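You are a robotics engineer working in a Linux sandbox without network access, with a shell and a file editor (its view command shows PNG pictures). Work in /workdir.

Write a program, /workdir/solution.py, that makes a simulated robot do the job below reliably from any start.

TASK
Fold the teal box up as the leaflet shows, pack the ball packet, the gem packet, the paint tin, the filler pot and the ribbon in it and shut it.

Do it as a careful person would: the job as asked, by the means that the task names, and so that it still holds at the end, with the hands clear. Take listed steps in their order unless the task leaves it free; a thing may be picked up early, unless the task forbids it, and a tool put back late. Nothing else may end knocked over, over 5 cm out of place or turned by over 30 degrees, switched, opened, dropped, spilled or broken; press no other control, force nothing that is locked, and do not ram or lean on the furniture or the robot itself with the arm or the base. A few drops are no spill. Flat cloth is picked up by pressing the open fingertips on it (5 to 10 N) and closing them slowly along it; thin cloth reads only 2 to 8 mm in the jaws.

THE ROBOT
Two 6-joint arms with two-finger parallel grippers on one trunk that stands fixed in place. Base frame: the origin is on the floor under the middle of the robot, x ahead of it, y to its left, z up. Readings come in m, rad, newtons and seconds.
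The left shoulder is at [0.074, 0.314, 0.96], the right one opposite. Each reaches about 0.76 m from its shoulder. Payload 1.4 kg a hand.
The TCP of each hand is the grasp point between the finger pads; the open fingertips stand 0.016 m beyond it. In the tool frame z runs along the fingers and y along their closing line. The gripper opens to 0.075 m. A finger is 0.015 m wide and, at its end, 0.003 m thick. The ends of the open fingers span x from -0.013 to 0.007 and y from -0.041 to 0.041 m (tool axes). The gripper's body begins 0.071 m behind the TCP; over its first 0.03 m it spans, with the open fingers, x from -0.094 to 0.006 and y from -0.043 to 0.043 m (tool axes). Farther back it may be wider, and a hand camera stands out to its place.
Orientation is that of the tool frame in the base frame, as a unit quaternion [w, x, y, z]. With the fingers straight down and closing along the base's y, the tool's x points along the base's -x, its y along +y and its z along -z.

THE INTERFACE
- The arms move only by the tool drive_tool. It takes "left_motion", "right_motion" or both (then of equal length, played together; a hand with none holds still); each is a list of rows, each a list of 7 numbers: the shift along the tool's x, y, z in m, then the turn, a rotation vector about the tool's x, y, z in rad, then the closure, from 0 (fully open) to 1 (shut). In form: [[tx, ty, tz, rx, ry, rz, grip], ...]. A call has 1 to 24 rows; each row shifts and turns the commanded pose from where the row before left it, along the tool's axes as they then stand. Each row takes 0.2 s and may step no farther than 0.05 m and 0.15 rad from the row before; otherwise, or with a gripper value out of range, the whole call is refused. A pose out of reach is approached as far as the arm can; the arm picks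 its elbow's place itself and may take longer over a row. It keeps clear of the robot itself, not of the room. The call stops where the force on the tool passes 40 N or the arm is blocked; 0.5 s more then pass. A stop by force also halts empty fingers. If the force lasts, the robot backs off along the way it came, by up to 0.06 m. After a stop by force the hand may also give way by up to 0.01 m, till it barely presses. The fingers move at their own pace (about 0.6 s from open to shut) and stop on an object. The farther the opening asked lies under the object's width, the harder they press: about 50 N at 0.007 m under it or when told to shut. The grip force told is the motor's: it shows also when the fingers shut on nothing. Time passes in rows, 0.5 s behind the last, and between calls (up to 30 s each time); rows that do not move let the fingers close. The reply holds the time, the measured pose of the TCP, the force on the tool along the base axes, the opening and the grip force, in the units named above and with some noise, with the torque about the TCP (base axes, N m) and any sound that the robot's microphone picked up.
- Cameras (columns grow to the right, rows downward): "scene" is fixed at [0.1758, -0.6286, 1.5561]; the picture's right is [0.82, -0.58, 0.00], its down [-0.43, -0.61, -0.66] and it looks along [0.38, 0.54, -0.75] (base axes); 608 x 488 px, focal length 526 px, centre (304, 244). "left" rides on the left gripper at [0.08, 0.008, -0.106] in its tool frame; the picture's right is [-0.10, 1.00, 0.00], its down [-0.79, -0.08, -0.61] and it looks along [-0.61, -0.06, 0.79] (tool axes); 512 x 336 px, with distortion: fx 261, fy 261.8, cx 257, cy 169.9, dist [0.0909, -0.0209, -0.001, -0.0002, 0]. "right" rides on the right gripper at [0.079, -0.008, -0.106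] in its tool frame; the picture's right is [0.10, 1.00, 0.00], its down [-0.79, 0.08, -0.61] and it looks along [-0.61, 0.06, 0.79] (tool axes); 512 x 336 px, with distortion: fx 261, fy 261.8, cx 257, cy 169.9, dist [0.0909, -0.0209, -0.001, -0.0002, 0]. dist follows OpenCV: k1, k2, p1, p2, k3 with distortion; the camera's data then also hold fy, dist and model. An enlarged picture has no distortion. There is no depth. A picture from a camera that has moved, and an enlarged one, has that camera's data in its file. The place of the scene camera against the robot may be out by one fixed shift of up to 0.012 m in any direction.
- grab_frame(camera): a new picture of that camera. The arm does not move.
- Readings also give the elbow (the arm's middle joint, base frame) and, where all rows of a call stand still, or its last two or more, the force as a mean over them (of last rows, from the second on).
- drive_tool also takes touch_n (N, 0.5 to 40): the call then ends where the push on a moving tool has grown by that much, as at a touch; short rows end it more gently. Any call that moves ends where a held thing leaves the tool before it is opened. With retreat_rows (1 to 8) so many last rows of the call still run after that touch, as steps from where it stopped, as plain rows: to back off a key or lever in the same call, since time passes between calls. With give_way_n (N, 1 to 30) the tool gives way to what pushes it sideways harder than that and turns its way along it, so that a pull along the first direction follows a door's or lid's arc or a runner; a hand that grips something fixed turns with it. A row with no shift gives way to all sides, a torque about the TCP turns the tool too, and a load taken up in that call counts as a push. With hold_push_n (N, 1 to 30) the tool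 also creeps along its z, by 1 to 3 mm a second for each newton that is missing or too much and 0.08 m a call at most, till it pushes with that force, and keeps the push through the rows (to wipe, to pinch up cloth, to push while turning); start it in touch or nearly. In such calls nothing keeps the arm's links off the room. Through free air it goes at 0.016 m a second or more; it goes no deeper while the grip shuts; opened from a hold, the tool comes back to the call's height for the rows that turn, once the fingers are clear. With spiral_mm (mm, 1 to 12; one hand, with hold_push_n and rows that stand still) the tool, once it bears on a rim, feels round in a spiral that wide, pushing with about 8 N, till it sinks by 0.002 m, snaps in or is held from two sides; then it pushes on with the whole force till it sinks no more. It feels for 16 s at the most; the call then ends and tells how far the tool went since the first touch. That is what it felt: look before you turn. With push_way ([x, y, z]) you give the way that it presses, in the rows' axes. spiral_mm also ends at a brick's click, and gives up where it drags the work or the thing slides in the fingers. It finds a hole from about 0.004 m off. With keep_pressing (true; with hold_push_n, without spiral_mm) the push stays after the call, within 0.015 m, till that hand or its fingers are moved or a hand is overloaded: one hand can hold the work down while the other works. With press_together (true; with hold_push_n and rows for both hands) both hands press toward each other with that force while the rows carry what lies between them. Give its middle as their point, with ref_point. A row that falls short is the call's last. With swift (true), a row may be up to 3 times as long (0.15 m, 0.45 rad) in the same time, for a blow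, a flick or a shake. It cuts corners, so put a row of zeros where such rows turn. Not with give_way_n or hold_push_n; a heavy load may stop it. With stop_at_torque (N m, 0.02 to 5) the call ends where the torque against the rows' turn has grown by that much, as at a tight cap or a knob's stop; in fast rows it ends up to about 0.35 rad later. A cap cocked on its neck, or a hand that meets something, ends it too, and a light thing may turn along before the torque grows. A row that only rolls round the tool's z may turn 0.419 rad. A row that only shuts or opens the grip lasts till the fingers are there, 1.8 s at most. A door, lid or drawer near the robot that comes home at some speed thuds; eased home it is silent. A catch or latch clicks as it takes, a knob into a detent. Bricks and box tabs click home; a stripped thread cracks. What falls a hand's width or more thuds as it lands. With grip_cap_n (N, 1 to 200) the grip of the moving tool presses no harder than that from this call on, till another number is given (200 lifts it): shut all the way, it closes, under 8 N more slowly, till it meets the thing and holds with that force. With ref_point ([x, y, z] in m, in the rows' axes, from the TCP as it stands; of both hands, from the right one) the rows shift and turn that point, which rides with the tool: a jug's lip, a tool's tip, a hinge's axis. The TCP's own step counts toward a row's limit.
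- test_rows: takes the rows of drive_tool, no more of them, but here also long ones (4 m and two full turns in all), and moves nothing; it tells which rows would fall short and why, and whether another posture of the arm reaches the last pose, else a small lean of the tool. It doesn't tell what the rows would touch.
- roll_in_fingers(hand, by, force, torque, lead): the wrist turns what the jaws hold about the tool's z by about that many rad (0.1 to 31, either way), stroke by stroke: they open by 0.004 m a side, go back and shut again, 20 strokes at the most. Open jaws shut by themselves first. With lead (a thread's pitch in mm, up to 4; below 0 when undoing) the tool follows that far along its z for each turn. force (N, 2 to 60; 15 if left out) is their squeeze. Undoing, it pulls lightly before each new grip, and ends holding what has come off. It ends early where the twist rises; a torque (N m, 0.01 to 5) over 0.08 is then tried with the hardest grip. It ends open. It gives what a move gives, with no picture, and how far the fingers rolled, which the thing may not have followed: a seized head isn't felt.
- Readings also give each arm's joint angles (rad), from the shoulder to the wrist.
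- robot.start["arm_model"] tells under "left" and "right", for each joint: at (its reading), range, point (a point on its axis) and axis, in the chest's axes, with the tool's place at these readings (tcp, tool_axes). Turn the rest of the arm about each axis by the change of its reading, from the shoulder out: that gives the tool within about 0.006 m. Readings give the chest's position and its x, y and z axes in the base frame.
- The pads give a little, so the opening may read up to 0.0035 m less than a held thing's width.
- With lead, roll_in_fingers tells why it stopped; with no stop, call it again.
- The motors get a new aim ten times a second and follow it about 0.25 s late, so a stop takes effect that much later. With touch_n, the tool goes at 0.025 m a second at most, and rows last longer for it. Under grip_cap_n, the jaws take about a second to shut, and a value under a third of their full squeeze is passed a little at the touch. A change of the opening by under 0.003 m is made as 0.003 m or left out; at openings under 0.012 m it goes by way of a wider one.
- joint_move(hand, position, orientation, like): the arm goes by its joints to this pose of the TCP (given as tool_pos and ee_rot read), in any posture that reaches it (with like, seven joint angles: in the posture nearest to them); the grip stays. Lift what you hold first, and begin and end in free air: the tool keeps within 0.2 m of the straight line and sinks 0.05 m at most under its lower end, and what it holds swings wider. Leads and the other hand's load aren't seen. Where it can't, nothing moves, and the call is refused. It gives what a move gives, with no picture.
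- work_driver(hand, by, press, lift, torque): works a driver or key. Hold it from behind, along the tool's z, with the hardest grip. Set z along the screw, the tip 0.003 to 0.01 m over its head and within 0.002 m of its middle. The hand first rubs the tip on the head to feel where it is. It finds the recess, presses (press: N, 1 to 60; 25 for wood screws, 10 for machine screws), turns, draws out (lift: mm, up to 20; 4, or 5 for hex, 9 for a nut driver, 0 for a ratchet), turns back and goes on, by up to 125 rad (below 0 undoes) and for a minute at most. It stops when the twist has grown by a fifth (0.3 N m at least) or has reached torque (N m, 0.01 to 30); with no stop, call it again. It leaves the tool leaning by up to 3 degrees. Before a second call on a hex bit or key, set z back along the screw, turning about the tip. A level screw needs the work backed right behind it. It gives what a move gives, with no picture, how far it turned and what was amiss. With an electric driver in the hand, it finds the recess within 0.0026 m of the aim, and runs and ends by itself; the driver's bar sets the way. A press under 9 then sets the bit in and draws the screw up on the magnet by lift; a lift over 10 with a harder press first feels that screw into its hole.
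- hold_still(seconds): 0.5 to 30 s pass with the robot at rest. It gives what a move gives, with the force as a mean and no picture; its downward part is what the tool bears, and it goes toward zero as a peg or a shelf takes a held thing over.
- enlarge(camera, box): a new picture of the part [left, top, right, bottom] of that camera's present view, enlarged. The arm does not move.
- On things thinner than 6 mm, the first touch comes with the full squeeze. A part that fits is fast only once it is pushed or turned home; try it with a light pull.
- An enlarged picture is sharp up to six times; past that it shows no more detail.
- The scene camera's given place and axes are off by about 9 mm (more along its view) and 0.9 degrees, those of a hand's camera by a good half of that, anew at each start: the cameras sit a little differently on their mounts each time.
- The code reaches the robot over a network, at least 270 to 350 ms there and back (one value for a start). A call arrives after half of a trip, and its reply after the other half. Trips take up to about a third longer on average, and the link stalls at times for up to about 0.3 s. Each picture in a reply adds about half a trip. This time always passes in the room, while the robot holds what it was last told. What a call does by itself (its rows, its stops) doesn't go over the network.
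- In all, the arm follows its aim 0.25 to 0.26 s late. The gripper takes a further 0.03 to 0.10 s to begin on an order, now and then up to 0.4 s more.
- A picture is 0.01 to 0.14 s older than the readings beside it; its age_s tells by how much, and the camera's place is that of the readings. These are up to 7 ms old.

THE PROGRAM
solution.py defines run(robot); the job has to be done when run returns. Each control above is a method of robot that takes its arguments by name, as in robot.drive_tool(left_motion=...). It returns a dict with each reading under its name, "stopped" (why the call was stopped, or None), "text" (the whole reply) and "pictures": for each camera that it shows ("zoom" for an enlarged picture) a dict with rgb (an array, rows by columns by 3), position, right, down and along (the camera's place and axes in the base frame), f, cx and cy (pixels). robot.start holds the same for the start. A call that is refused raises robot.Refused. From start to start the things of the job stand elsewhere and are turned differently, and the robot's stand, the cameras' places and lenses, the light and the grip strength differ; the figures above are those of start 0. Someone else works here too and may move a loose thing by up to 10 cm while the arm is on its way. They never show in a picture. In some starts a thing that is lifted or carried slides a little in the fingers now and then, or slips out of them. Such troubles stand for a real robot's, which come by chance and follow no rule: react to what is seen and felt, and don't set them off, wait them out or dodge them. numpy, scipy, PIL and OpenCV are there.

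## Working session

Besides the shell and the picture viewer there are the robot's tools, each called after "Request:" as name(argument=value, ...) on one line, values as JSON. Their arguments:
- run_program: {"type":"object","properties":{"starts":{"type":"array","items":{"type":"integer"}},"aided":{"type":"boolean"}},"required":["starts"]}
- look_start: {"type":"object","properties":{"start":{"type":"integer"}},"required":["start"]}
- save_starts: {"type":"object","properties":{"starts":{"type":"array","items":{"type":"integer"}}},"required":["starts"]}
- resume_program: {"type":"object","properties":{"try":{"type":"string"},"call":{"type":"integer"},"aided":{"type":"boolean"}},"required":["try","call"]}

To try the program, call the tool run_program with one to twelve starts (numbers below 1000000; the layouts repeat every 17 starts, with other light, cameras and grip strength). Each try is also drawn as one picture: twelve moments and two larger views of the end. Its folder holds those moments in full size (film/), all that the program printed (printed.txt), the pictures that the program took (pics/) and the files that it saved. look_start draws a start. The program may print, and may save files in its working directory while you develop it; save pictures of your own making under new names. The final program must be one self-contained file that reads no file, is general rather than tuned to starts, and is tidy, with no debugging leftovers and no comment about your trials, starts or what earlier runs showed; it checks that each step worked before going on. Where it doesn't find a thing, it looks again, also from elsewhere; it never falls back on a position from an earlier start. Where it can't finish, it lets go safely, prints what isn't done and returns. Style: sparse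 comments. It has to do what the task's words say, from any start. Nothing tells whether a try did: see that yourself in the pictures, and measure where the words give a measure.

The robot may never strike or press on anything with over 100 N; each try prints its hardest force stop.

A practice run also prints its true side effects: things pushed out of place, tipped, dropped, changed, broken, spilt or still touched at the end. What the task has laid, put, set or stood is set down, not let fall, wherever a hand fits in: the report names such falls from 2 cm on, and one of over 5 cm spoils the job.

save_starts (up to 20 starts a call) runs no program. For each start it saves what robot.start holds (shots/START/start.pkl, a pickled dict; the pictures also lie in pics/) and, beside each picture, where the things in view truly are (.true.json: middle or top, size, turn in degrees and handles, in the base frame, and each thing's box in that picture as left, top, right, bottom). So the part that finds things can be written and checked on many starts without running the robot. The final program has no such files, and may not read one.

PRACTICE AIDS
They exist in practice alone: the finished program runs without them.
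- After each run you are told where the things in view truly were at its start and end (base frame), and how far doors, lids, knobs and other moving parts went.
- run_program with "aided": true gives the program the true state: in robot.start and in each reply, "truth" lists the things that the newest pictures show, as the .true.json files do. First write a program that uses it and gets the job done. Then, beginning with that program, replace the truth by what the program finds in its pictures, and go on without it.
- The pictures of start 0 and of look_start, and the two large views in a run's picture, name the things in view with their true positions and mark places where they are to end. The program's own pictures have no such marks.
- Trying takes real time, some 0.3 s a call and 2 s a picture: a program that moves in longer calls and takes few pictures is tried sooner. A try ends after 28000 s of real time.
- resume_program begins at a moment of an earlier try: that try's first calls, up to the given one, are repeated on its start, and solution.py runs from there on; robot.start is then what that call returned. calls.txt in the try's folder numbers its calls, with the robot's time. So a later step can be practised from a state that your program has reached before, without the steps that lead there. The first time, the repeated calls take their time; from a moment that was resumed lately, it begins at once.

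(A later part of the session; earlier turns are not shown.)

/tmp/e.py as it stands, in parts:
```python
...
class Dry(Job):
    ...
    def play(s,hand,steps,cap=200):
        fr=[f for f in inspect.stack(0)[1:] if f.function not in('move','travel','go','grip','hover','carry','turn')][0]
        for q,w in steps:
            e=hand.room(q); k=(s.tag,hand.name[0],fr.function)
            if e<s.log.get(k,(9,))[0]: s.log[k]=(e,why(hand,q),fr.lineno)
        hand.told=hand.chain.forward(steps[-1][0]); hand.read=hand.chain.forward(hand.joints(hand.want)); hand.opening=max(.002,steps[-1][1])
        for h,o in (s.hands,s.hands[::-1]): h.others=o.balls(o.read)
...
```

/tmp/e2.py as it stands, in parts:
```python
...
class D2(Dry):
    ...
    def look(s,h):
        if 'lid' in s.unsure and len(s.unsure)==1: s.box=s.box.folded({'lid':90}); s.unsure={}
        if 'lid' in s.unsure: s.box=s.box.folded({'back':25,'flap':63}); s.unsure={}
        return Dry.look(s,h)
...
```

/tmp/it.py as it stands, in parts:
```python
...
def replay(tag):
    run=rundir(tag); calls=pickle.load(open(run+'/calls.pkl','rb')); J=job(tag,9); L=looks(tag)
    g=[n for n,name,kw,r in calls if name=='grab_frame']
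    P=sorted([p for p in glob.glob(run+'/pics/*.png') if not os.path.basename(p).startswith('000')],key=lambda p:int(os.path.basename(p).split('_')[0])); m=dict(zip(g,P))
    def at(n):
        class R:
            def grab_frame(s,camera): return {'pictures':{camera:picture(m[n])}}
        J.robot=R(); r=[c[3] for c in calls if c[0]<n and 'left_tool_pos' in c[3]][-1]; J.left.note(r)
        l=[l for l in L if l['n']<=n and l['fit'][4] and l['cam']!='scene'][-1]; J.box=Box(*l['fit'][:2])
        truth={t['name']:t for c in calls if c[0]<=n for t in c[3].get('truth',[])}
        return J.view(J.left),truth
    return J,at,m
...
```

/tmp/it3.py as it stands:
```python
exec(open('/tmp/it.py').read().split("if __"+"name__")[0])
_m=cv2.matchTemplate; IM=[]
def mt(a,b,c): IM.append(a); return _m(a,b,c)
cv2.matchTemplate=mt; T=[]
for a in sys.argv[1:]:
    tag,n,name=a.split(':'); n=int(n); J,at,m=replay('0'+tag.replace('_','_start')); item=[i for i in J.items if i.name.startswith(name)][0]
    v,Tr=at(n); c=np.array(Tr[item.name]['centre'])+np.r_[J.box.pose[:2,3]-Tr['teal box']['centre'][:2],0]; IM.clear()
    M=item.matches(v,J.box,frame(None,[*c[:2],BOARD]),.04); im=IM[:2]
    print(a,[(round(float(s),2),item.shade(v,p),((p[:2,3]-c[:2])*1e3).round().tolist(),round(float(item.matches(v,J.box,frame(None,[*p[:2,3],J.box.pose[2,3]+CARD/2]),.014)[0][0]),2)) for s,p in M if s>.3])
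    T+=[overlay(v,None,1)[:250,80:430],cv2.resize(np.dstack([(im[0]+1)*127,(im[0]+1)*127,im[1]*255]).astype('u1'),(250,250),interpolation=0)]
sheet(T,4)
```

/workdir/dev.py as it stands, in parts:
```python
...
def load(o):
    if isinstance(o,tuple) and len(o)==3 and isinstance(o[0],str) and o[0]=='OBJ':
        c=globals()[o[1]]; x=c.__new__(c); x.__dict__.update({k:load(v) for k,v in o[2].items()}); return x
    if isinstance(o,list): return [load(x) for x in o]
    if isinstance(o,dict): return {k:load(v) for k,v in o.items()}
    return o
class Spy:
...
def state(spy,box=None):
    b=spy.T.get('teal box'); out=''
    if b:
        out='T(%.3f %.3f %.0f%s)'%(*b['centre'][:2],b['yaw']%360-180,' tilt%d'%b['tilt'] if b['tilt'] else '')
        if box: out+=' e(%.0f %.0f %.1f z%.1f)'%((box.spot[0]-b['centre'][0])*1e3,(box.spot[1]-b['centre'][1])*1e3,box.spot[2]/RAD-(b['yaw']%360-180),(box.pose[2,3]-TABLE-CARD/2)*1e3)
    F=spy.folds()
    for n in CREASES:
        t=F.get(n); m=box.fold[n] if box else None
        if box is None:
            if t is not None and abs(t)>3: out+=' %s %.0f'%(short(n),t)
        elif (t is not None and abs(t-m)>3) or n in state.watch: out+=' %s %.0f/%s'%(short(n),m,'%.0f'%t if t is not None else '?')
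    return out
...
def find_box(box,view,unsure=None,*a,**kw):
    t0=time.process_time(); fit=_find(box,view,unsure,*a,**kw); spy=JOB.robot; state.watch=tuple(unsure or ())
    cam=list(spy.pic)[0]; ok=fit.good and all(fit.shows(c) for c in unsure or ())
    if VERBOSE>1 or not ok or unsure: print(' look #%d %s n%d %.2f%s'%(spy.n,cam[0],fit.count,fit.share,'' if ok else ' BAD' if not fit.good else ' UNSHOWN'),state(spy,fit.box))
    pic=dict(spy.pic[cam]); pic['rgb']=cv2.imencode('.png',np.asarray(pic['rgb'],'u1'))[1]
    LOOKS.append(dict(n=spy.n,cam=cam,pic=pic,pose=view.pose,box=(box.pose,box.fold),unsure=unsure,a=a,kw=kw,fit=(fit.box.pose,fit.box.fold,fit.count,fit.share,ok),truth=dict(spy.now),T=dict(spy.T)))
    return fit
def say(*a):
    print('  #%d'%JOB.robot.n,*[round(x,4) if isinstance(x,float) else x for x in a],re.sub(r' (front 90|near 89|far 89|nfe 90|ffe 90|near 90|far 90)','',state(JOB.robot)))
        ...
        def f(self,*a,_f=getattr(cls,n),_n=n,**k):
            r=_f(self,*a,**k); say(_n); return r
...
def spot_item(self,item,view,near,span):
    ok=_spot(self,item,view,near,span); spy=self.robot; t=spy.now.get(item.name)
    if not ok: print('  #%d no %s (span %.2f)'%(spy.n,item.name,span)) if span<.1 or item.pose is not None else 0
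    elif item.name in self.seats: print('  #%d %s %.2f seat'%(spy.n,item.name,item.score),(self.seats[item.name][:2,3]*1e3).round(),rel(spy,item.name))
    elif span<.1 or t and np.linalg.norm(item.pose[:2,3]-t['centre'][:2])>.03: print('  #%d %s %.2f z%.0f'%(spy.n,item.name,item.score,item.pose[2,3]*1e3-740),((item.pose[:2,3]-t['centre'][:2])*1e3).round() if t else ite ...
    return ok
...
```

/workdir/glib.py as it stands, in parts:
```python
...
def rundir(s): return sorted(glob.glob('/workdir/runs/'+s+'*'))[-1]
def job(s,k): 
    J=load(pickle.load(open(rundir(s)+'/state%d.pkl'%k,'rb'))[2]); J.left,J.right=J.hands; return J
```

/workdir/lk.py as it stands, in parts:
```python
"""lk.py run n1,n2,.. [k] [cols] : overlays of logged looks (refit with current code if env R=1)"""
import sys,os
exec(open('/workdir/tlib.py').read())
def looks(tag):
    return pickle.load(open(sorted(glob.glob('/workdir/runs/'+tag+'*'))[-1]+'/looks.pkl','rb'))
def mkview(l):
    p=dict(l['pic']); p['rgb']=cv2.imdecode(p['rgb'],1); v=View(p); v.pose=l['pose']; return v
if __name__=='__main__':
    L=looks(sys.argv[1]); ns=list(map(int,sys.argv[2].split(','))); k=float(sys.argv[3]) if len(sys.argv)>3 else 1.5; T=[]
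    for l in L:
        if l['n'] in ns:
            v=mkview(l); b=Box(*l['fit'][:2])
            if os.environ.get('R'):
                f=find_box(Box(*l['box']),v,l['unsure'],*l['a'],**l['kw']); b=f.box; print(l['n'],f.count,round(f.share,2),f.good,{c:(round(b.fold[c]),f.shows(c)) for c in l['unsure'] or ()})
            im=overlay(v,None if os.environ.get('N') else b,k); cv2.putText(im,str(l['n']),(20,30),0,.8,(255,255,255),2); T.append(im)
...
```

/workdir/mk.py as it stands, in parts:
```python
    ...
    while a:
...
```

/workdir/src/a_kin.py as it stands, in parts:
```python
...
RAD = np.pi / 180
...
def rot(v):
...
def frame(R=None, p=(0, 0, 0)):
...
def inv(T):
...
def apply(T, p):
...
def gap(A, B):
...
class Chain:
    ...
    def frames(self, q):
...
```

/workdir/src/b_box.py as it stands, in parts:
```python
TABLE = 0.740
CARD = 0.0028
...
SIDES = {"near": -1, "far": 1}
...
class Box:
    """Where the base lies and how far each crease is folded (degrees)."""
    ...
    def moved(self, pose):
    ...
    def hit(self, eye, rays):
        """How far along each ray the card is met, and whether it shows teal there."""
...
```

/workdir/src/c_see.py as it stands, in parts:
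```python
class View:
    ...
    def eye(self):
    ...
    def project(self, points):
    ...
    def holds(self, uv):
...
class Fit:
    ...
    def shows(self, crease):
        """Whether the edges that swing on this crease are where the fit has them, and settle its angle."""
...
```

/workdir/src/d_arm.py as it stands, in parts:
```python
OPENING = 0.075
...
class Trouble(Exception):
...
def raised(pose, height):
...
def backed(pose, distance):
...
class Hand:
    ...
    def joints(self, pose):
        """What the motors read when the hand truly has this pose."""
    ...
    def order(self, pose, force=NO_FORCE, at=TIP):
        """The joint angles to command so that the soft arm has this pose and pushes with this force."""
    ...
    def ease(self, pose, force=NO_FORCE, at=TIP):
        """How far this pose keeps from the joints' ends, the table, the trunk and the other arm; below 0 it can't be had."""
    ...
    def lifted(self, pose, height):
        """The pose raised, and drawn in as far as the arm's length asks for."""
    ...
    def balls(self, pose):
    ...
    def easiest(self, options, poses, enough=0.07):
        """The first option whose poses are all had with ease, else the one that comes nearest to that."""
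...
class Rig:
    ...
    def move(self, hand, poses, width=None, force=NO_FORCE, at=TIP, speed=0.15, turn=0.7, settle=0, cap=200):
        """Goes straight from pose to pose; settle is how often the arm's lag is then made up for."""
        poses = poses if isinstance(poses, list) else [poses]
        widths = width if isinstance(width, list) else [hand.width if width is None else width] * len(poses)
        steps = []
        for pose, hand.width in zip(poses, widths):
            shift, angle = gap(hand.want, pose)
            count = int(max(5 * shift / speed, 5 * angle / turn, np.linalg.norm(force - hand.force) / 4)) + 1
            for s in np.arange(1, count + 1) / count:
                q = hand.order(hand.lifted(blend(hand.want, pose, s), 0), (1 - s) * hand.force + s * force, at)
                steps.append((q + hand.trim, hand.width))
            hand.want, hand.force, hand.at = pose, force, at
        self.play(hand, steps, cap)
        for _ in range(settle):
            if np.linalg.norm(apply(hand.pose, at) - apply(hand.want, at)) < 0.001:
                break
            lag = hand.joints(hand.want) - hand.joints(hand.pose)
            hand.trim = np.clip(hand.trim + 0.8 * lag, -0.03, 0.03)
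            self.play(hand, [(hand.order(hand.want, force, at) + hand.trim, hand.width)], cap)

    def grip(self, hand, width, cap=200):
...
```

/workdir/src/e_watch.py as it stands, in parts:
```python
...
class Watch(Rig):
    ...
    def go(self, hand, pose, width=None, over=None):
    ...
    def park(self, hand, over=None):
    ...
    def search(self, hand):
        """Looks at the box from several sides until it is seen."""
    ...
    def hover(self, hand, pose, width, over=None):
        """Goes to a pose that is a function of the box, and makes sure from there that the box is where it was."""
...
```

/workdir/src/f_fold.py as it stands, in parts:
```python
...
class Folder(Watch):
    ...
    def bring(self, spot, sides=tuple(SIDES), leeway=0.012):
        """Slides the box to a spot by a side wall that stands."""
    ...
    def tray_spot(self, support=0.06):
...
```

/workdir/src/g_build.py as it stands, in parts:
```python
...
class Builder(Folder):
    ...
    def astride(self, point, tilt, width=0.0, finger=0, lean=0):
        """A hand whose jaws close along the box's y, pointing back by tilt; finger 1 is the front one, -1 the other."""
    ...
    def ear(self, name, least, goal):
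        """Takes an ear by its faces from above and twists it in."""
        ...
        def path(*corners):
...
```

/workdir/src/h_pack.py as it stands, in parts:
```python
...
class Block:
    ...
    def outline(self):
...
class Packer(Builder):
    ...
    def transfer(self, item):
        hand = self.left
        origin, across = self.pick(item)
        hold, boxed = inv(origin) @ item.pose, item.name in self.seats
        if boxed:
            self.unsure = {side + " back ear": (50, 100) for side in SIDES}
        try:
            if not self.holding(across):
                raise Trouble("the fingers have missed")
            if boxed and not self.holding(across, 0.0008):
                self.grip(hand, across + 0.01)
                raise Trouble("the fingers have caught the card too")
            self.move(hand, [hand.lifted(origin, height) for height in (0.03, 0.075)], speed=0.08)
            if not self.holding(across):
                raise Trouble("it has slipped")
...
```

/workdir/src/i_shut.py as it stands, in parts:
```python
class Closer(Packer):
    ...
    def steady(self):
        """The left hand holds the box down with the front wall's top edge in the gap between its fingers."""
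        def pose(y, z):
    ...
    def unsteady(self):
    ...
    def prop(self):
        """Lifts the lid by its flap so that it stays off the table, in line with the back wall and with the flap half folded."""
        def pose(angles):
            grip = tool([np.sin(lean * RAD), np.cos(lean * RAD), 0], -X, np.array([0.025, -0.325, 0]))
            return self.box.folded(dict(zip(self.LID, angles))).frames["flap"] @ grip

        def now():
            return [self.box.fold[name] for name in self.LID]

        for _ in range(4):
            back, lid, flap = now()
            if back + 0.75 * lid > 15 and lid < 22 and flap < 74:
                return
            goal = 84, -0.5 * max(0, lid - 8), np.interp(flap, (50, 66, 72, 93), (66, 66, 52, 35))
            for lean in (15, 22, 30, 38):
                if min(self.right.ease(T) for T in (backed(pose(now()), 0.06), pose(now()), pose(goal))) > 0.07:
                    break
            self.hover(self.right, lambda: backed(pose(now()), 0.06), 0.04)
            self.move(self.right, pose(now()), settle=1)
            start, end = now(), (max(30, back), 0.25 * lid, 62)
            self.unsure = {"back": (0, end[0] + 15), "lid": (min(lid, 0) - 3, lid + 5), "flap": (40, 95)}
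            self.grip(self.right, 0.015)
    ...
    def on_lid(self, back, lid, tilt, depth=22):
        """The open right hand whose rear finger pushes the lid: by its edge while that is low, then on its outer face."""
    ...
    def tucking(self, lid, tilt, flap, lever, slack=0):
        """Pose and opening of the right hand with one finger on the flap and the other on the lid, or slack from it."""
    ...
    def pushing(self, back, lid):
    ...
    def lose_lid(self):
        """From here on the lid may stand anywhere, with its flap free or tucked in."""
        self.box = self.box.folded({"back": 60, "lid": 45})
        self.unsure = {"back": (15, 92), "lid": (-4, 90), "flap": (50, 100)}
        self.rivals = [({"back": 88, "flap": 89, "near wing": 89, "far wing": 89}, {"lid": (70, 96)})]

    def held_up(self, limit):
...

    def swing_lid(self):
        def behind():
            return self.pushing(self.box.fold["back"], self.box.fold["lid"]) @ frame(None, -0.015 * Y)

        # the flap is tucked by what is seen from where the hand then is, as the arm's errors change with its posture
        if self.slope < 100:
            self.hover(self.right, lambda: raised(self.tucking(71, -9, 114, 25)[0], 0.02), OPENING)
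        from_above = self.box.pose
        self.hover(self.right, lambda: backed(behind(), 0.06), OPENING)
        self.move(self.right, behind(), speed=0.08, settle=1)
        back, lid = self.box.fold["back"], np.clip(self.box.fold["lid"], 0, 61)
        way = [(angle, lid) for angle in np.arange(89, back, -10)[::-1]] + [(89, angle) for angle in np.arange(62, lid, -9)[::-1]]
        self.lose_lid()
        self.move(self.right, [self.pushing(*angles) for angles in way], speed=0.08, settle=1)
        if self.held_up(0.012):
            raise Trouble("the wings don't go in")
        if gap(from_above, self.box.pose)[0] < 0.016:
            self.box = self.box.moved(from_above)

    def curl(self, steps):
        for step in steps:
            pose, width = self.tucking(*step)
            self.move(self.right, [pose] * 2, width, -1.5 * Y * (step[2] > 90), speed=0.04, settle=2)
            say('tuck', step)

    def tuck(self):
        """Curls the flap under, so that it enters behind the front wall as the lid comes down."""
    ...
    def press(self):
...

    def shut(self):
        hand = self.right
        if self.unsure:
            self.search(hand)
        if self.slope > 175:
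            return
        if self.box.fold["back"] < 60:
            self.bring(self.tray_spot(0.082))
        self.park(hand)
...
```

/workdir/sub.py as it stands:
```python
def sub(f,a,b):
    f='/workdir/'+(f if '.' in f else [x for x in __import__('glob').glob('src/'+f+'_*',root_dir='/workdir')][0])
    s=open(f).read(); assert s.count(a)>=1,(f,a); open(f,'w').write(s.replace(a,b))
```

```bash
cd /workdir && cp -r src old/src_084b 2>/dev/null; cat glib.py | head -40; cat > /tmp/reg2.py <<'EOF'
exec(open('/tmp/it.py').read().split("if __"+"name__")[0])
from multiprocessing import Pool
cv2.setNumThreads(1)
def one(tag):
    try: J,at,m=replay(tag)
    except Exception as e: return []
    calls=pickle.load(open(rundir(tag)+'/calls.pkl','rb')); out=[]
    n0=pickle.load(open(rundir(tag)+'/state9.pkl','rb'))[0]
    try: n1=pickle.load(open(rundir(tag)+'/state10.pkl','rb'))[0]
    except: n1=n0+170
    for n,name,kw,r in calls:
        if name!='grab_frame' or kw['camera']!='left' or not n0<n<=n1: continue
        T={t['name']:t for t in r['truth']}
        if 'teal box' not in T: continue
        b=T['teal box']; v=None
        for item in J.items:
            if item.name not in T or item.name not in sys.argv[1].replace('_',' '): continue
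            p=rot(-Z*(b['yaw']-180)*RAD)@(np.array(T[item.name]['centre'])-b['centre'])
            if abs(p[0])>.07 or abs(p[1])>.08 or p[2]>.015 or T[item.name]['tilt']>5: continue
            if v is None: v,_=at(n)
            c=apply(J.box.pose,[*p[:2],CARD/2])
            pts=apply(frame(rot(Z*T[item.name]['yaw']*RAD),c+Z*item.size[2]),item.outline()); uv=v.project(pts)
            if not (v.holds(uv)&(J.box.hit(v.eye,pts-v.eye)[0]>.97)).mean()>.7: continue
            item.pose=None; ok=J.spot_item(item,v,c,.03)
            out.append((tag,n,item.name,ok,item.score if ok else 0,np.linalg.norm(item.pose[:2,3]-c[:2]) if ok else 0))
    return out
tags=[os.path.basename(r) for r in sorted(glob.glob('runs/084_*')+glob.glob('runs/080_*'))]
with Pool(2) as p: R=sum(p.map(one,tags,1),[])
for name in sorted({r[2] for r in R}):
    A=[r for r in R if r[2]==name]
    print(name,len(A),'miss',sum(not r[3] for r in A),'scores',np.percentile([r[4] for r in A if r[3]],[1,5,20,50]).round(2).tolist(),'err',np.percentile([r[5]*1e3 for r in A if r[3]],[50,80,95,99,100]).round(1).tolist())
    print('   ',' '.join('%s_%s#%d'%(r[0][1:3],r[0][9:],r[1]) for r in A if not r[3]))
EOF
time python3 /tmp/reg2.py paint_tin,ball_packet
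```

```text
exec(open('/workdir/lk.py').read().split("if __"+"name__")[0])
src=open('/workdir/dev.py').read(); exec(src[src.index('def load'):src.index('class Spy')])
def picture(p):
    d=json.load(open(p[:-4]+'.json')); d['rgb']=cv2.imread(p)[:,:,::-1]; return d
def rundir(s): return sorted(glob.glob('/workdir/runs/'+s+'*'))[-1]
def job(s,k): 
    J=load(pickle.load(open(rundir(s)+'/state%d.pkl'%k,'rb'))[2]); J.left,J.right=J.hands; return J
ball packet 423 miss 14 scores [0.76, 0.82, 0.86, 0.91] err [1.1, 1.6, 3.4, 6.1, 12.3]
    80_54#760 80_54#761 80_60#645 80_69#729 80_69#730 84_73#647 84_73#654 84_73#690 84_73#712 84_77#764 84_77#825 84_77#826 84_77#884 84_77#885
paint tin 192 miss 4 scores [0.76, 0.81, 0.87, 0.94] err [2.5, 3.9, 4.6, 5.6, 12.9]
    84_73#634 84_73#635 84_73#702 84_73#703
real	3m13.592s
user	6m5.207s
sys	0m1.765s
```

```bash
cd /workdir && python3 - <<'EOF'
from sub import sub
sub('h','''        top = (10 * (value / brightest - 0.68)).clip(-1, 1)
''','''        # bare metal shows darker in the box's shade
        top = (10 * (value / brightest - np.where(np.isfinite(card) & (self.rim > 0), 0.5, 0.68))).clip(-1, 1)
''')
EOF
./mk.py; head -12 lk.py; time python3 /tmp/reg2.py paint_tin; python3 /tmp/it3.py 84_73:634:paint 84_73:703:paint 84_73:651:paint 84_73:658:paint
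```

```text
"""lk.py run n1,n2,.. [k] [cols] : overlays of logged looks (refit with current code if env R=1)"""
import sys,os
exec(open('/workdir/tlib.py').read())
def looks(tag):
    return pickle.load(open(sorted(glob.glob('/workdir/runs/'+tag+'*'))[-1]+'/looks.pkl','rb'))
def mkview(l):
    p=dict(l['pic']); p['rgb']=cv2.imdecode(p['rgb'],1); v=View(p); v.pose=l['pose']; return v
if __name__=='__main__':
    L=looks(sys.argv[1]); ns=list(map(int,sys.argv[2].split(','))); k=float(sys.argv[3]) if len(sys.argv)>3 else 1.5; T=[]
    for l in L:
        if l['n'] in ns:
            v=mkview(l); b=Box(*l['fit'][:2])
paint tin 192 miss 0 scores [0.84, 0.89, 0.93, 1.0] err [3.0, 4.1, 4.9, 5.8, 13.5]
    
84_73:634:paint [(0.89, 'white', [0.0, 0.0], 0.9), (0.48, 'white', [40.0, -22.0], 0.75)]
84_73:703:paint [(0.89, 'white', [3.0, 2.0], 0.89), (0.42, 'white', [40.0, -22.0], 0.72)]
84_73:651:paint [(0.55, 'white', [-3.0, 0.0], 0.55), (0.46, 'white', [40.0, -20.0], 0.54)]
84_73:658:paint [(0.47, 'white', [-3.0, 0.0], 0.38), (0.31, 'white', [40.0, -25.0], 0.33)]
real	1m3.897s
user	2m3.464s
sys	0m1.498s
```

```bash
cd /workdir && sed -i 's/(self.rim > 0), 0.5, 0.68/(self.rim > 0), 0.53, 0.68/' src/h_pack.py && ./mk.py && cat > /tmp/ear.py <<'EOF'
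exec(open('/workdir/glib.py').read())
from multiprocessing import Pool
cv2.setNumThreads(1)
def one(tag):
    try: n0=pickle.load(open(rundir(tag)+'/state10.pkl','rb'))[0]
    except: return ''
    out=tag
    for l in [l for l in looks(tag) if l['n']>n0 and l['cam']=='right' and not l['unsure']][-3:]:
        v=mkview(l); b=Box(*l['box']); out+=' | #%d'%l['n']
        for s in SIDES:
            e=s+' back ear'; f=find_box(b,v,{e:(50,100)}); t=l['T'].get('teal box: '+('right' if s=='near' else 'left')+' back ear',{}).get('now')
            if t is None: t=[x['now'] for k,x in l['T'].items() if k.endswith(('right' if s=='near' else 'left')+' back ear')][0]
            out+=' %.0f/%.0f/%.0f%s'%(f.box.fold[e],b.fold[e],t,'' if f.good and f.shows(e) else '?')
    return out
tags=[os.path.basename(r) for r in sorted(glob.glob('runs/084_*'))]
with Pool(2) as p: print('\n'.join(p.map(one,tags,1)))
EOF
python3 /tmp/ear.py
```

```text
084_start70 | #714 57/88/87? 88/88/87 | #727 70/88/88? 84/88/88 | #730 70/88/88? 86/87/88?
084_start71 | #785 70/87/87? 86/88/87 | #798 88/87/88? 88/87/88 | #801 70/87/88? 67/88/88?
084_start72 | #752 70/88/86? 83/88/87? | #766 86/88/87 88/89/88 | #769 58/87/87? 74/88/88?

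084_start74 | #720 57/87/86? 95/88/87? | #733 57/87/87? 87/88/88 | #736 70/87/87? 87/88/88
084_start77 | #904 70/87/86? 88/87/87 | #918 86/87/87 87/88/88 | #921 70/87/87? 72/87/88?
084_start79 | #770 57/89/87? 89/88/87 | #783 86/89/87 89/88/88 | #786 70/88/87? 72/89/88?
084_start80 | #819 70/89/87? 88/88/87 | #832 89/89/88? 88/89/88 | #835 70/89/88? 85/88/88?
084_start82 | #801 70/89/87? 86/88/86? | #814 88/89/88? 86/89/88 | #817 70/88/88? 78/87/88?
084_start83 | #789 70/88/86? 99/88/87? | #802 87/88/88? 88/88/88 | #805 70/88/88? 79/88/88?
084_start84 | #777 57/88/87? 85/88/87? | #790 88/88/88? 85/88/88 | #793 57/88/88? 83/87/88?
084_start85 | #864 70/83/82? 88/88/87 | #877 88/83/88 86/88/88 | #880 57/83/88? 77/88/88?
```

```bash
cd /workdir && cat > /tmp/ln.py <<'EOF'
exec(open('/workdir/glib.py').read())
for r in sorted(glob.glob('runs/084_*')+glob.glob('runs/080_*')):
    tag=os.path.basename(r)
    try: J=job(tag,10)
    except: continue
    n0=pickle.load(open(r+'/state10.pkl','rb'))[0]
    L=[l for l in looks(tag) if l['n']>n0 and l['cam']=='right' and not l['unsure'] and l['fit'][4]]
    J.box=Box(*L[-1]['fit'][:2]); h=J.right; h.others=J.left.balls(J.astride([-0.045,.085,.042],58,.013,1)); out=''
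    for J.lean in (0,8,14,20):
        P=[(J.pushing(25,0),),(J.pushing(89,10),),(J.pushing(89,62),),(J.on_lid(89,75,-10,52),)]+[(J.tucking(*s)[0],-1.5*Y) for s in ((66,0,66,34),(71,-9,114,25),(78,-10,125,27,12),(82,-10,116,20))]
        e=[h.ease(*p) for p in P]; out+='  %5.2f(%d)'%(min(e),np.argmin(e))
    print(tag,int(tag[9:])%17,np.round(J.box.spot,3),out)
EOF
python3 /tmp/ln.py
```

```text
080_start17 0 [ 0.4 -0.   0. ]   -0.29(4)  -0.29(3)   0.05(3)   0.05(3)
080_start48 14 [ 0.4 -0.1 -0. ]    0.06(3)   0.06(3)   0.07(3)   0.07(3)
080_start54 3 [ 0.4 -0.2  0. ]    0.06(3)   0.06(3)   0.06(3)   0.06(3)
080_start57 6 [ 0.4 -0.   0. ]    0.07(3)   0.07(3)   0.07(3)   0.07(3)
080_start58 7 [ 0.4 -0.   0. ]    0.00(5)   0.05(3)   0.06(3)   0.06(3)
080_start59 8 [ 0.4 -0.1 -0. ]    0.06(3)   0.07(3)   0.07(3)   0.08(3)
080_start60 9 [ 0.4 -0.   0. ]   -0.01(5)   0.05(3)   0.06(3)   0.06(3)
080_start61 10 [ 0.4 -0.   0. ]    0.03(5)   0.08(3)   0.08(3)   0.08(3)
080_start62 11 [ 0.3 -0.1 -0. ]    0.06(3)   0.07(3)   0.07(3)   0.08(3)
080_start64 13 [ 0.4 -0.   0. ]    0.02(3)   0.06(3)   0.06(3)   0.07(3)
080_start67 16 [ 0.4 -0.   0. ]    0.07(5)   0.08(3)   0.09(3)   0.09(3)
080_start69 1 [ 0.4 -0.2  0. ]    0.07(3)   0.07(3)   0.07(3)   0.07(3)
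084_start70 2 [ 0.4 -0.1  0. ]    0.07(3)   0.08(3)   0.08(3)   0.08(3)
084_start71 3 [ 0.4 -0.2  0. ]    0.06(3)   0.07(3)   0.07(3)   0.07(3)
084_start72 4 [ 0.4 -0.1  0. ]    0.07(3)   0.07(3)   0.07(3)   0.08(3)
084_start74 6 [ 0.4 -0.   0. ]   -0.15(3)   0.05(3)   0.05(3)   0.05(3)
084_start77 9 [ 0.4 -0.  -0. ]   -0.01(5)   0.05(3)   0.06(3)   0.06(3)
084_start79 11 [ 0.4 -0.1  0. ]    0.07(3)   0.07(3)   0.08(3)   0.08(3)
084_start80 12 [ 0.4 -0.   0. ]   -0.29(4)  -0.29(3)   0.06(3)   0.06(3)
084_start82 14 [ 0.4 -0.1  0. ]    0.06(3)   0.06(3)   0.07(3)   0.07(3)
084_start83 15 [ 0.4 -0.   0. ]    0.01(3)   0.10(3)   0.11(3)   0.11(3)
084_start84 16 [ 0.4 -0.   0. ]    0.06(3)   0.06(3)   0.07(3)   0.07(3)
084_start85 0 [ 0.4 -0.   0. ]   -0.29(4)  -0.07(3)   0.06(3)   0.06(3)
```

```bash
cd /workdir && sed -i 's/h.others=J.left.balls(J.astride(\[-0.045,.085,.042\],58,.013,1));/h.others=J.left.balls(tool(-Z,-X,np.array([.29,.48,.96])));/' /tmp/ln.py && python3 /tmp/ln.py | cut -c1-14,32-
```

```text
080_start17 0   -0.29(4)  -0.29(3)   0.17(3)   0.36(3)
080_start48 14    0.27(0)   0.22(0)   0.19(0)   0.16(0)
080_start54 3    0.11(0)   0.24(3)   0.20(3)   0.17(3)
080_start57 6    0.13(3)   0.34(3)   0.31(3)   0.29(3)
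080_start58 7    0.00(5)   0.24(5)   0.29(3)   0.26(3)
080_start59 8    0.09(5)   0.30(5)   0.32(0)   0.30(0)
080_start60 9   -0.01(5)   0.23(5)   0.27(3)   0.24(3)
080_start61 10    0.03(5)   0.27(5)   0.29(3)   0.27(3)
080_start62 11    0.24(0)   0.20(0)   0.17(0)   0.15(0)
080_start64 13    0.02(3)   0.26(5)   0.29(3)   0.27(3)
080_start67 16    0.07(5)   0.31(5)   0.32(3)   0.29(3)
080_start69 1    0.15(0)   0.31(0)   0.28(3)   0.25(3)
084_start70 2    0.21(5)   0.33(3)   0.30(3)   0.28(3)
084_start71 3    0.11(0)   0.26(3)   0.22(3)   0.19(3)
084_start72 4    0.12(5)   0.30(3)   0.27(3)   0.24(3)
084_start74 6   -0.15(3)   0.27(3)   0.32(3)   0.30(3)
084_start77 9   -0.01(5)   0.22(5)   0.28(3)   0.25(3)
084_start79 11    0.30(3)   0.26(3)   0.23(3)   0.20(3)
084_start80 12   -0.29(4)  -0.29(3)   0.18(3)   0.36(3)
084_start82 14    0.26(3)   0.22(3)   0.18(3)   0.16(3)
084_start83 15    0.01(3)   0.28(5)   0.33(3)   0.31(3)
084_start84 16    0.09(5)   0.32(5)   0.30(3)   0.27(3)
084_start85 0   -0.29(4)  -0.07(3)   0.26(3)   0.34(3)
```

```bash
cd /workdir && python3 - <<'EOF'
import glob,pickle
for r in sorted(glob.glob('runs/07[6-9]_*')+glob.glob('runs/08*_*')):
    try: s=pickle.load(open(r+'/state11.pkl','rb'))
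    except Exception as e: continue
    print(r[5:],s[2][2]['lean'],end='; ')
EOF
python3 o.py 084_start80 10 | cut -c1-190 | head -70; cat /tmp/bx.py | head -30
```

```text
077_start40 20; 077_start41 8; 077_start50 8; 079_start27 0; 079_start32 20; 079_start34 8; 079_start45 0; 079_start46 8; 079_start48 0; 079_start52 0; 079_start53 20; 079_start55 0; 079_start56 0; 080_start17 14; 080_start48 0; 080_start54 0; 080_start57 20; 080_start58 0; 080_start59 0; 080_start60 0; 080_start61 0; 080_start64 14; 080_start67 14; 080_start69 0; 081_start62 0; 082_start62 0; 083_start62 0; 084_start70 20; 084_start71 0; 084_start72 0; 084_start74 20; 084_start77 0; 084_start79 0; 084_start82 0; 084_start83 8; 084_start84 8; 084_start85 8; #### 084_start80
== 10 shutting the lid #806 t=1703
  #816 steady [-43.8  79.2  51.9] T(0.421 -0.028 0) top 81 inner 98 nbe 87 fbe 87
 #829 r n119 0.90 e(-5 -7 0.0 z-0.2) back 21/? lid 3/-0 flap 66/62
  #829 prop T(0.422 -0.028 1) top 81 inner 98 flap 62 nw 90
  #840 lag -0.0 T(0.422 -0.028 1) top 81 inner 98 lid 63 flap 62 nw 90
  #844 tuck (66, 0, 66, 34) T(0.422 -0.028 1) top 81 inner 98 lid 64 flap 68 nw 90 fw 91
  #847 tuck (67, -4, 83, 28) T(0.422 -0.028 1) top 81 inner 98 lid 69 flap 77 fw 91
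  #850 tuck (69, -7, 100, 25) T(0.422 -0.028 1) top 81 inner 98 lid 73 flap 103 nw 90 fw 90
  #853 tuck (71, -9, 114, 25) T(0.421 -0.030 1) top 81 inner 98 lid 81 flap 108 nw 89 fw 90
  #856 tuck (74, -10, 117, 24) T(0.409 -0.063 -1) top 81 inner 98 lid 80 flap 76 nw 89 fw 90
  #859 tuck (78, -10, 117, 24) T(0.408 -0.066 -1) top 81 inner 98 lid 84 flap 60 fw 90
  #862 tuck (82, -10, 116, 20) T(0.408 -0.066 -1) top 81 inner 98 lid 84 flap 55 fw 90
  #862 lag -0.0116 T(0.408 -0.066 -1) top 81 inner 98 lid 84 flap 55 fw 90
  #865 tuck (84, -10, 113, 18) T(0.408 -0.066 -1) top 81 inner 98 lid 84 flap 52 fw 90
  #868 lag 0.0025 T(0.406 -0.066 -1) top 81 inner 98 lid 85 flap 48 fw 90
  #870 lag 0.0026 T(0.406 -0.066 -1) top 81 inner 98 lid 86 flap 40 fw 90
  #872 lag 0.007 T(0.406 -0.066 -1) top 81 inner 98 lid 87 flap 28 fw 90
  #874 lag 0.0092 T(0.406 -0.066 -1) top 81 inner 98 lid 88 flap 21 fw 90
 #883 r n197 0.73 UNSHOWN e(4 -9 -0.8 z-0.9) back 45/? lid 57/53 flap 49/29
 #883 r n59 0.65 BAD e(-5 -4 3.5 z0.2) lid 87/53 flap 89/29
 #885 r n171 0.85 UNSHOWN e(1 -6 -0.6 z-0.8) back 49/50 lid 54/53 flap 49/29
 #885 r n91 0.57 BAD e(1 -8 -0.3 z0.3) back 88/50 lid 87/53 flap 89/29
 #886 s n148 0.95 UNSHOWN e(-1 -2 0.2 z-3.4) back 49/50 lid 58/53 flap 44/29
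 #888 r n186 0.78 UNSHOWN e(1 -8 -0.3 z-0.1) back 51/50 lid 53/53 flap 49/29
 #888 r n146 0.61 UNSHOWN e(2 -2 -0.5 z-2.6) back 88/50 lid 92/53 flap 89/29
 #890 r n187 0.67 UNSHOWN e(3 -8 -0.4 z-0.9) back 52/50 lid 50/53 flap 47/29
 #890 r n141 0.69 e(2 -9 -0.5 z-0.1) back 88/50 lid 92/53 flap 89/29
 #891 s n150 0.96 UNSHOWN e(-0 -2 0.0 z-3.9) back 50/50 lid 57/53 flap 44/29
Trouble with shutting the lid: the box can't be made out
 #897 r n189 0.68 UNSHOWN e(4 -8 -0.5 z-0.8) back 51/50 lid 51/53 flap 49/29
 #897 r n140 0.68 e(3 -9 -0.6 z-0.3) back 88/50 lid 92/53 flap 89/29
 #899 r n188 0.79 UNSHOWN e(1 -8 -0.3 z-0.2) back 50/50 lid 54/53 flap 48/29
 #899 r n147 0.61 UNSHOWN e(2 -2 -0.4 z-2.4) back 88/50 lid 92/53 flap 89/29
 #900 s n149 0.95 UNSHOWN e(-1 -2 0.2 z-3.6) back 50/50 lid 56/53 flap 43/29
 #902 r n186 0.79 UNSHOWN e(1 -8 -0.3 z0.1) back 50/50 lid 53/53 flap 48/29
 #902 r n149 0.61 UNSHOWN e(2 -2 -0.4 z-2.6) back 88/50 lid 92/53 flap 89/29
 #904 r n189 0.66 UNSHOWN e(3 -8 -0.4 z-0.8) back 52/50 lid 50/53 flap 46/29
 #904 r n141 0.69 e(2 -9 -0.5 z0.1) back 88/50 lid 92/53 flap 89/29
 #905 s n150 0.96 UNSHOWN e(-1 -2 0.1 z-3.7) back 50/50 lid 56/53 flap 43/29
Trouble with shutting the lid: the box can't be made out
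 #911 r n188 0.70 UNSHOWN e(2 -9 -0.4 z-0.6) back 52/50 lid 50/53 flap 49/29
 #911 r n140 0.69 e(2 -9 -0.5 z0.2) back 88/50 lid 92/53 flap 89/29
 #913 r n191 0.79 UNSHOWN e(1 -8 -0.3 z-0.1) back 50/50 lid 54/53 flap 47/29
 #913 r n150 0.62 UNSHOWN e(2 -3 -0.4 z-2.4) back 88/50 lid 92/53 flap 89/29
 #914 s n151 0.96 UNSHOWN e(-1 -2 0.2 z-3.9) back 50/50 lid 56/53 flap 43/29
 #916 r n192 0.79 UNSHOWN e(1 -8 -0.3 z0.1) back 50/50 lid 54/53 flap 47/29
 #916 r n152 0.63 UNSHOWN e(2 -2 -0.5 z-2.4) back 88/50 lid 92/53 flap 89/29
 #918 r n179 0.67 UNSHOWN e(3 -8 -0.4 z-0.8) back 51/50 lid 51/53 flap 49/29
 #918 r n141 0.69 e(2 -9 -0.4 z-0.1) back 88/50 lid 92/53 flap 89/29
 #919 s n150 0.96 UNSHOWN e(-1 -1 0.1 z-3.8) back 49/50 lid 57/53 flap 43/29
Trouble with shutting the lid: the box can't be made out
 #925 r n190 0.67 UNSHOWN e(3 -8 -0.5 z-0.4) back 51/50 lid 51/53 flap 47/29
 #925 r n142 0.68 e(3 -9 -0.6 z-0.4) back 88/50 lid 92/53 flap 89/29
 #927 r n198 0.83 UNSHOWN e(1 -8 -0.3 z-0.2) back 50/50 lid 54/53 flap 47/29
 #927 r n150 0.63 UNSHOWN e(2 -3 -0.5 z-2.3) back 88/50 lid 92/53 flap 89/29
 #928 s n149 0.95 UNSHOWN e(-0 -2 0.1 z-4.1) back 50/50 lid 57/53 flap 44/29
 #930 r n192 0.81 UNSHOWN e(1 -8 -0.3 z-0.4) back 50/50 lid 54/53 flap 49/29
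 #930 r n150 0.62 UNSHOWN e(2 -3 -0.4 z-2.3) back 88/50 lid 92/53 flap 89/29
 #932 r n188 0.69 UNSHOWN e(2 -8 -0.3 z-0.7) back 52/50 lid 50/53 flap 48/29
 #932 r n140 0.69 e(2 -9 -0.5 z0.2) back 88/50 lid 92/53 flap 89/29
 #933 s n150 0.96 UNSHOWN e(-1 -2 0.1 z-3.4) back 49/50 lid 57/53 flap 43/29
Trouble with shutting the lid: the box can't be made out
 #939 r n189 0.71 UNSHOWN e(3 -8 -0.4 z-0.8) back 51/50 lid 51/53 flap 49/29
 #939 r n140 0.69 e(2 -9 -0.5 z0.1) back 88/50 lid 92/53 flap 89/29
 #941 r n192 0.80 UNSHOWN e(1 -8 -0.4 z-0.4) back 50/50 lid 53/53 flap 49/29
 #941 r n149 0.63 UNSHOWN e(1 -3 -0.5 z-2.3) back 88/50 lid 92/53 flap 89/29
 #942 s n151 0.96 UNSHOWN e(-0 -2 0.1 z-4.2) back 50/50 lid 57/53 flap 43/29
 #944 r n192 0.80 UNSHOWN e(1 -8 -0.3 z-0.2) back 50/50 lid 54/53 flap 49/29
 #944 r n148 0.62 UNSHOWN e(1 -3 -0.5 z-2.3) back 88/50 lid 92/53 flap 89/29
"""bx.py RUN a b hand name: per call: box pose, crease, opening"""
import sys,glob,pickle,numpy as np
np.set_printoptions(suppress=True,precision=0,linewidth=200)
run=sorted(glob.glob('/workdir/runs/'+sys.argv[1]+'*'))[-1]; a,b=int(sys.argv[2]),int(sys.argv[3]); h=sys.argv[4]; names=sys.argv[5:]
for n,name,kw,r in pickle.load(open(run+'/calls.pkl','rb')):
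    if a<=n<=b and h+'_tool_pos' in r:
        t={x['name']:x for x in r.get('truth',[])}; B=t.get('teal box'); m=kw.get(h+'_motion')
        print(n,name[:4],'%2d'%len(m) if m else '  ','cap%d'%kw['grip_cap_n'] if kw.get('grip_cap_n',200)<200 else '','g%.0f'%(75*(1-m[-1][6])) if m else '',np.array(r[h+'_tool_pos'])*1e3,'w%.1f %.0fN'%(r[h+'_gripper_width']*1e3,r[h+'_gripper_force']),np.array(r[h+'_ft_force']),(np.array(B['centre'])*1e3,round(B['yaw']%360-180),B['tilt']) if B else '',[t['teal box '+k]['now'] if 'teal box '+k in t else None for k in names],'STOP' if r.get('stopped') else '')
```

```bash
cd /workdir && python3 - <<'EOF'
from sub import sub
sub('d','''        for _ in range(settle):
            if np.linalg.norm(apply(hand.pose, at) - apply(hand.want, at)) < 0.001:
                break
            lag = hand.joints(hand.want) - hand.joints(hand.pose)
            hand.trim = np.clip(hand.trim + 0.8 * lag, -0.03, 0.03)
            self.play(hand, [(hand.order(hand.want, force, at) + hand.trim, hand.width)], cap)
''','''        goal = hand.lifted(hand.want, 0)
        for _ in range(settle):
            if np.linalg.norm(apply(hand.pose, at) - apply(goal, at)) < 0.001:
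                break
            hand.trim = np.clip(hand.trim + 0.8 * (hand.joints(goal) - hand.joints(hand.pose)), -0.03, 0.03)
            self.play(hand, [(hand.order(goal, force, at) + hand.trim, hand.width)], cap)
''')
sub('h','''        hold, boxed = inv(origin) @ item.pose, item.name in self.seats
        if boxed:
            self.unsure = {side + " back ear": (50, 100) for side in SIDES}
''','''        hold, boxed = inv(origin) @ item.pose, item.name in self.seats
''')
sub('i','if back + 0.75 * lid > 15 and lid < 22 and flap < 74:','if back + 0.75 * lid > 15 and flap < 74:')
sub('i','goal = 84, -0.5 * max(0, lid - 8), np','goal = 84, 0, np')
sub('i','"flap": (50, 100)}','"flap": (15, 100)}')
s=open('src/i_shut.py').read()
a=s.index('    def swing_lid'); b=s.index('    def curl')
s=s[:a]+'''    def overhead(self):
        return raised(self.tucking(71, -9, 114, 25)[0], 0.02)

    def mend_ears(self):
        """Twists a back ear in again that stands out after the packing."""
        self.go(self.right, self.overhead(), OPENING)
        ears = [side + " back ear" for side in SIDES]
        for name in ears:
            self.unsure = {name: (50, 100)}
            self.look(self.right)
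            self.unsure = {}
        for name in ears:
            if self.box.fold[name] < 78:
                self.ear(name, 78, 110)

    def swing_lid(self):
        def behind():
            return self.pushing(self.box.fold["back"], self.box.fold["lid"]) @ frame(None, -0.015 * Y)

        # the flap is tucked by what is seen from where the hand then is, as the arm's errors change with its posture
        self.hover(self.right, self.overhead, OPENING)
        from_above = self.box.pose
        self.hover(self.right, lambda: backed(behind(), 0.06), OPENING)
        self.move(self.right, behind(), speed=0.08, settle=1)
        back, lid = self.box.fold["back"], max(0, self.box.fold["lid"])
        way = [(angle, lid) for angle in np.arange(89, back, -10)[::-1]] + [(89, angle) for angle in np.arange(62, lid, -9)[::-1]]
        self.lose_lid()
        self.move(self.right, [self.pushing(*angles) for angles in way], speed=0.08, settle=1)
        if gap(from_above, self.box.pose)[0] < 0.016:
            self.box = self.box.moved(from_above)

    def shove_lid(self):
        """A lid that has sprung open is too bent to take the back wall along, so shut fingers push at its root first."""
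        def pose(back, lid, lever, width=0.0):
            panel = Box(np.eye(4), {"back": back, "lid": lid}).frames["lid"]
            return self.astride(apply(panel, [0, -0.1397 - lever, -0.004]), -35, width, -1, self.lean)

        back, lid = self.box.fold["back"], min(self.box.fold["lid"], 62)
        behind = pose(back, lid, 0.015) @ frame(None, -0.02 * Y)
        self.go(self.right, backed(behind, 0.06), 0)
        self.move(self.right, behind, speed=0.08, settle=1)
        self.lose_lid()
        self.move(self.right, [pose(angle, lid, 0.015) for angle in np.linspace(back, 92, 5)], speed=0.05, settle=1)
        say('root')
        self.move(self.right, [pose(91, max(lid, 56), 0.04), pose(89, 64, 0.08), pose(89, 64, 0.128)], speed=0.05, settle=1)
        say('slid')
        widths = list(np.linspace(0, OPENING, 6))
        self.move(self.right, [pose(89, 64, 0.128, width) for width in widths], widths)

'''+s[b:]
a=s.index('    def shut')
s=s[:a]+'''    def choose_lean(self):
        """The hand leans outwards as far as the arm's length asks for."""
        def key_poses(lean):
            self.lean = lean
            curls = (66, 0, 66, 34), (71, -9, 114, 25), (78, -10, 125, 27, 12), (82, -10, 116, 20)
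            poses = [self.pushing(25, 0), self.pushing(89, 10), self.pushing(89, 62), self.on_lid(89, 75, -10, 52)]
            return poses + [(self.tucking(*curl)[0], -1.5 * Y) for curl in curls]

        self.lean = self.right.easiest((0, 8, 14, 20), key_poses, 0.1)

    def shut(self):
        hand = self.right
        if self.unsure:
            self.search(hand)
        if self.slope > 175:
            return
        fresh = self.box.fold["lid"] < 38 and self.slope < 100
        if fresh:
            self.bring(self.tray_spot(0.082))
        self.park(hand)
        self.choose_lean()
        self.steady()
        if fresh:
            self.mend_ears()
            self.prop()
            self.swing_lid()
        else:
            self.lose_lid()
            self.search(hand)
            if self.slope < 168:
                self.shove_lid()
        if self.slope < 168:
            if self.held_up(0.012):
                raise Trouble("the wings don't go in")
            self.tuck()
        else:
            self.go(hand, raised(self.on_lid(89, 81, 10, 52), 0.02), OPENING)
            self.lose_lid()
        self.press()
        self.unsteady()
        self.park(self.left, TABLE + 0.11)
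        self.search(hand)
        if self.slope < 175:
            raise Trouble("the lid doesn't stay shut")
'''
open('src/i_shut.py','w').write(s)
EOF
grep -n "" runs/084_start80/calls.txt | sed -n '872,886p' | cut -c1-160;  python3 o.py 080_start62 10 | cut -c1-150 | sed -n '1,60p'
```

```text
872:872 1827.1 s drive_tool
873:873 1828.2 s drive_tool
874:874 1829.3 s drive_tool
875:875 1845.2 s hold_still
876:876 1848.6 s drive_tool
877:877 1850.1 s drive_tool
878:878 1851.4 s drive_tool
879:879 1857.1 s drive_tool
880:880 1858.9 s drive_tool
881:881 1864.7 s drive_tool
882:882 1867.1 s drive_tool
883:883 1867.4 s grab_frame
884:884 1882.1 s drive_tool
885:885 1882.5 s grab_frame
886:886 1893.0 s grab_frame
#### 080_start62
== 10 shutting the lid #698 t=1485
  #708 steady [-43.1  76.8  51.7] T(0.369 -0.131 0) top 84 inner 95 nbe 87 fbe 87
 #720 r n116 0.91 e(-15 -5 0.4 z0.1) top 80/84 inner 99/95 back 25/? lid 3/-0 flap 66/62
  #720 prop T(0.369 -0.132 0) top 84 inner 95 flap 62 nw 93
  #727 lag -0.0002 T(0.369 -0.132 0) top 84 inner 95 lid 63 flap 62 nw 93
  #730 tuck (66, 0, 66, 34) T(0.369 -0.132 0) top 84 inner 95 lid 63 flap 62 nw 93 fw 91
  #732 tuck (67, -4, 83, 28) T(0.369 -0.132 0) top 84 inner 95 lid 66 flap 75 nw 93 fw 91
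  #735 tuck (69, -7, 100, 25) T(0.369 -0.132 0) top 84 inner 95 lid 72 flap 88 nw 93 fw 91
  #738 tuck (71, -9, 114, 25) T(0.369 -0.132 0) top 84 inner 95 lid 74 flap 92 nw 92 fw 90
  #741 tuck (74, -10, 117, 24) T(0.369 -0.132 0) top 84 inner 95 lid 77 flap 92 nw 92 fw 90
  #744 tuck (78, -10, 117, 24) T(0.369 -0.132 0) top 85 inner 95 lid 78 flap 89 nw 92 fw 90
  #747 tuck (82, -10, 116, 20) T(0.369 -0.133 0) top 87 inner 92 lid 78 flap 88 nw 92 fw 90
  #750 tuck (84, -10, 113, 18) T(0.369 -0.133 0) top 88 inner 91 lid 78 flap 88 nw 92 fw 90
  #753 lag 0.0178 T(0.369 -0.133 0) front 89 top 90 inner 90 lid 78 flap 88 nw 92 fw 90
  #757 tuck (66, 0, 66, 34) T(0.369 -0.133 0) top 90 inner 89 lid 77 flap 89 nw 92
  #759 tuck (67, -4, 83, 28) T(0.369 -0.133 0) top 90 inner 89 lid 77 flap 89 nw 92 fw 90
  #762 tuck (69, -7, 100, 25) T(0.369 -0.133 0) top 90 inner 89 lid 78 flap 88 nw 92 fw 90
  #765 tuck (71, -9, 124, 25) T(0.369 -0.133 0) front 89 top 90 inner 89 lid 78 flap 88 nw 92 fw 90
  #768 tuck (74, -10, 127, 24) T(0.369 -0.133 0) front 89 top 91 inner 88 lid 78 flap 88 nw 92 fw 90
  #771 tuck (78, -10, 127, 24) T(0.369 -0.133 0) front 89 top 93 inner 86 lid 78 flap 88 nw 92 fw 90
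  #774 tuck (82, -10, 126, 20) T(0.369 -0.133 0) front 89 top 94 inner 85 lid 78 flap 88 nw 92 fw 90
  #777 tuck (84, -10, 113, 18) T(0.369 -0.133 0) front 89 top 95 inner 84 lid 78 flap 88 nw 92 fw 90
  #780 lag 0.0183 T(0.368 -0.133 0) top 95 inner 84 lid 78 flap 88 nw 92 fw 90
  #784 tuck (66, 0, 66, 34) T(0.368 -0.134 0) top 95 inner 84 lid 66 flap 69 fw 90
  #787 tuck (67, -4, 83, 28) T(0.369 -0.134 0) top 95 inner 84 lid 66 flap 73 fw 90
  #790 tuck (69, -7, 100, 25) T(0.369 -0.143 -1) top 95 inner 84 lid 68 flap 81 nw 92 fw 90
  #793 tuck (71, -9, 119, 25) T(0.368 -0.149 -1) top 95 inner 84 lid 70 flap 83 nw 92 fw 90
  #796 tuck (74, -10, 122, 24) T(0.366 -0.153 -1) top 95 inner 84 lid 73 flap 81 nw 92 fw 90
  #799 tuck (78, -10, 122, 24) T(0.366 -0.155 -1) top 95 inner 84 lid 76 flap 78 nw 92 fw 90
  #802 tuck (82, -10, 121, 20) T(0.366 -0.155 -1) top 95 inner 84 lid 78 flap 77 nw 92 fw 90
  #805 tuck (84, -10, 113, 18) T(0.366 -0.155 -1) top 95 inner 84 lid 79 flap 75 nw 92 fw 90
  #808 lag 0.0088 T(0.366 -0.155 -1) top 95 inner 84 lid 82 flap 64 nw 92 fw 90
Trouble with shutting the lid: the flap doesn't go in
  ! #811 right hand out of reach, : row 10 (row 10: joint 4 at its end (1 is at the shoulder); short by 0.011 m and 0.0 rad)
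The right hand can't withdraw: joint 4 at its end (1 is at the shoulder)
 #822 r n216 0.67 e(-10 -5 0.1 z-1.9) top 80/95 inner 99/84 back 49/? lid 45/46 flap 66/64
 #822 r n129 0.71 e(-11 -6 0.0 z-0.8) top 80/95 inner 99/84 lid 92/46 flap 89/64 nw 89/92
 #835 r n30 0.83 BAD e(-7 -0 -0.3 z-0.2) top 80/95 inner 99/84 back 49/24 lid 45/74
  #848 steady [-45.7  70.2  63.2] T(0.363 -0.129 0) top 95 inner 84 flap 69 nbe 88
 #851 r n61 0.54 BAD e(-10 -5 -0.8 z0.5) top 80/95 inner 99/84 flap 66/69
 #853 r n95 0.36 BAD e(-13 -44 -1.0 z0.2) top 80/95 inner 99/84
Trouble with shutting the lid: the card isn't in the fingers
 #873 r n284 0.70 e(-10 -4 0.3 z-2.1) top 80/95 back 22/21 lid 50/52 flap 70/69
  #885 steady [-46.8  70.1  63.9] T(0.364 -0.129 -1) top 95 inner 84 flap 69 nbe 88
 #898 r n128 0.85 e(-14 -3 -0.4 z-0.9) top 80/95 inner 99/84 back 12/? lid 38/37 flap 56/56
 #910 r n139 0.88 e(-15 -4 -0.3 z-0.3) top 80/95 inner 99/84 back 11/? lid 38/37 flap 55/55
 #922 r n141 0.87 e(-15 -3 -0.4 z-0.2) top 80/95 inner 99/84 back 11/? lid 38/37 flap 55/55
 #934 r n140 0.84 e(-15 -4 -0.4 z-0.2) top 80/95 inner 99/84 back 12/? lid 38/37 flap 55/55
Trouble with shutting the lid: the lid can't be set up for shutting
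  #949 steady [-45.3  70.4  63.5] T(0.364 -0.130 -1) top 95 inner 84 flap 55 nbe 88
 #961 r n138 0.86 e(-15 -3 0.2 z-0.4) top 80/95 inner 99/84 back 11/? lid 37/37 flap 55/56
 #973 r n139 0.86 e(-15 -4 0.4 z-0.2) top 80/95 inner 99/84 back 11/? lid 37/37 flap 55/56
 #985 r n140 0.84 e(-15 -4 0.4 z-0.1) top 80/95 inner 99/84 back 11/? lid 38/37 flap 55/56
 #997 r n142 0.85 e(-16 -4 0.3 z0.2) top 80/95 inner 99/84 back 11/? lid 37/37 flap 55/55
Trouble with shutting the lid: the lid can't be set up for shutting
  #1012 steady [-43.3  70.   63.8] T(0.365 -0.131 -1) top 95 inner 84 flap 55 nbe 88
 #1024 r n140 0.87 e(-15 -3 -0.3 z-0.3) top 80/95 inner 99/84 back 11/? lid 38/37 flap 55/56
 #1036 r n138 0.86 e(-15 -4 -0.3 z-0.2) top 80/95 inner 99/84 back 11/? lid 38/37 flap 55/55
 #1048 r n141 0.86 e(-16 -4 0.3 z-0.1) top 80/95 inner 99/84 back 11/? lid 38/37 flap 55/56
```

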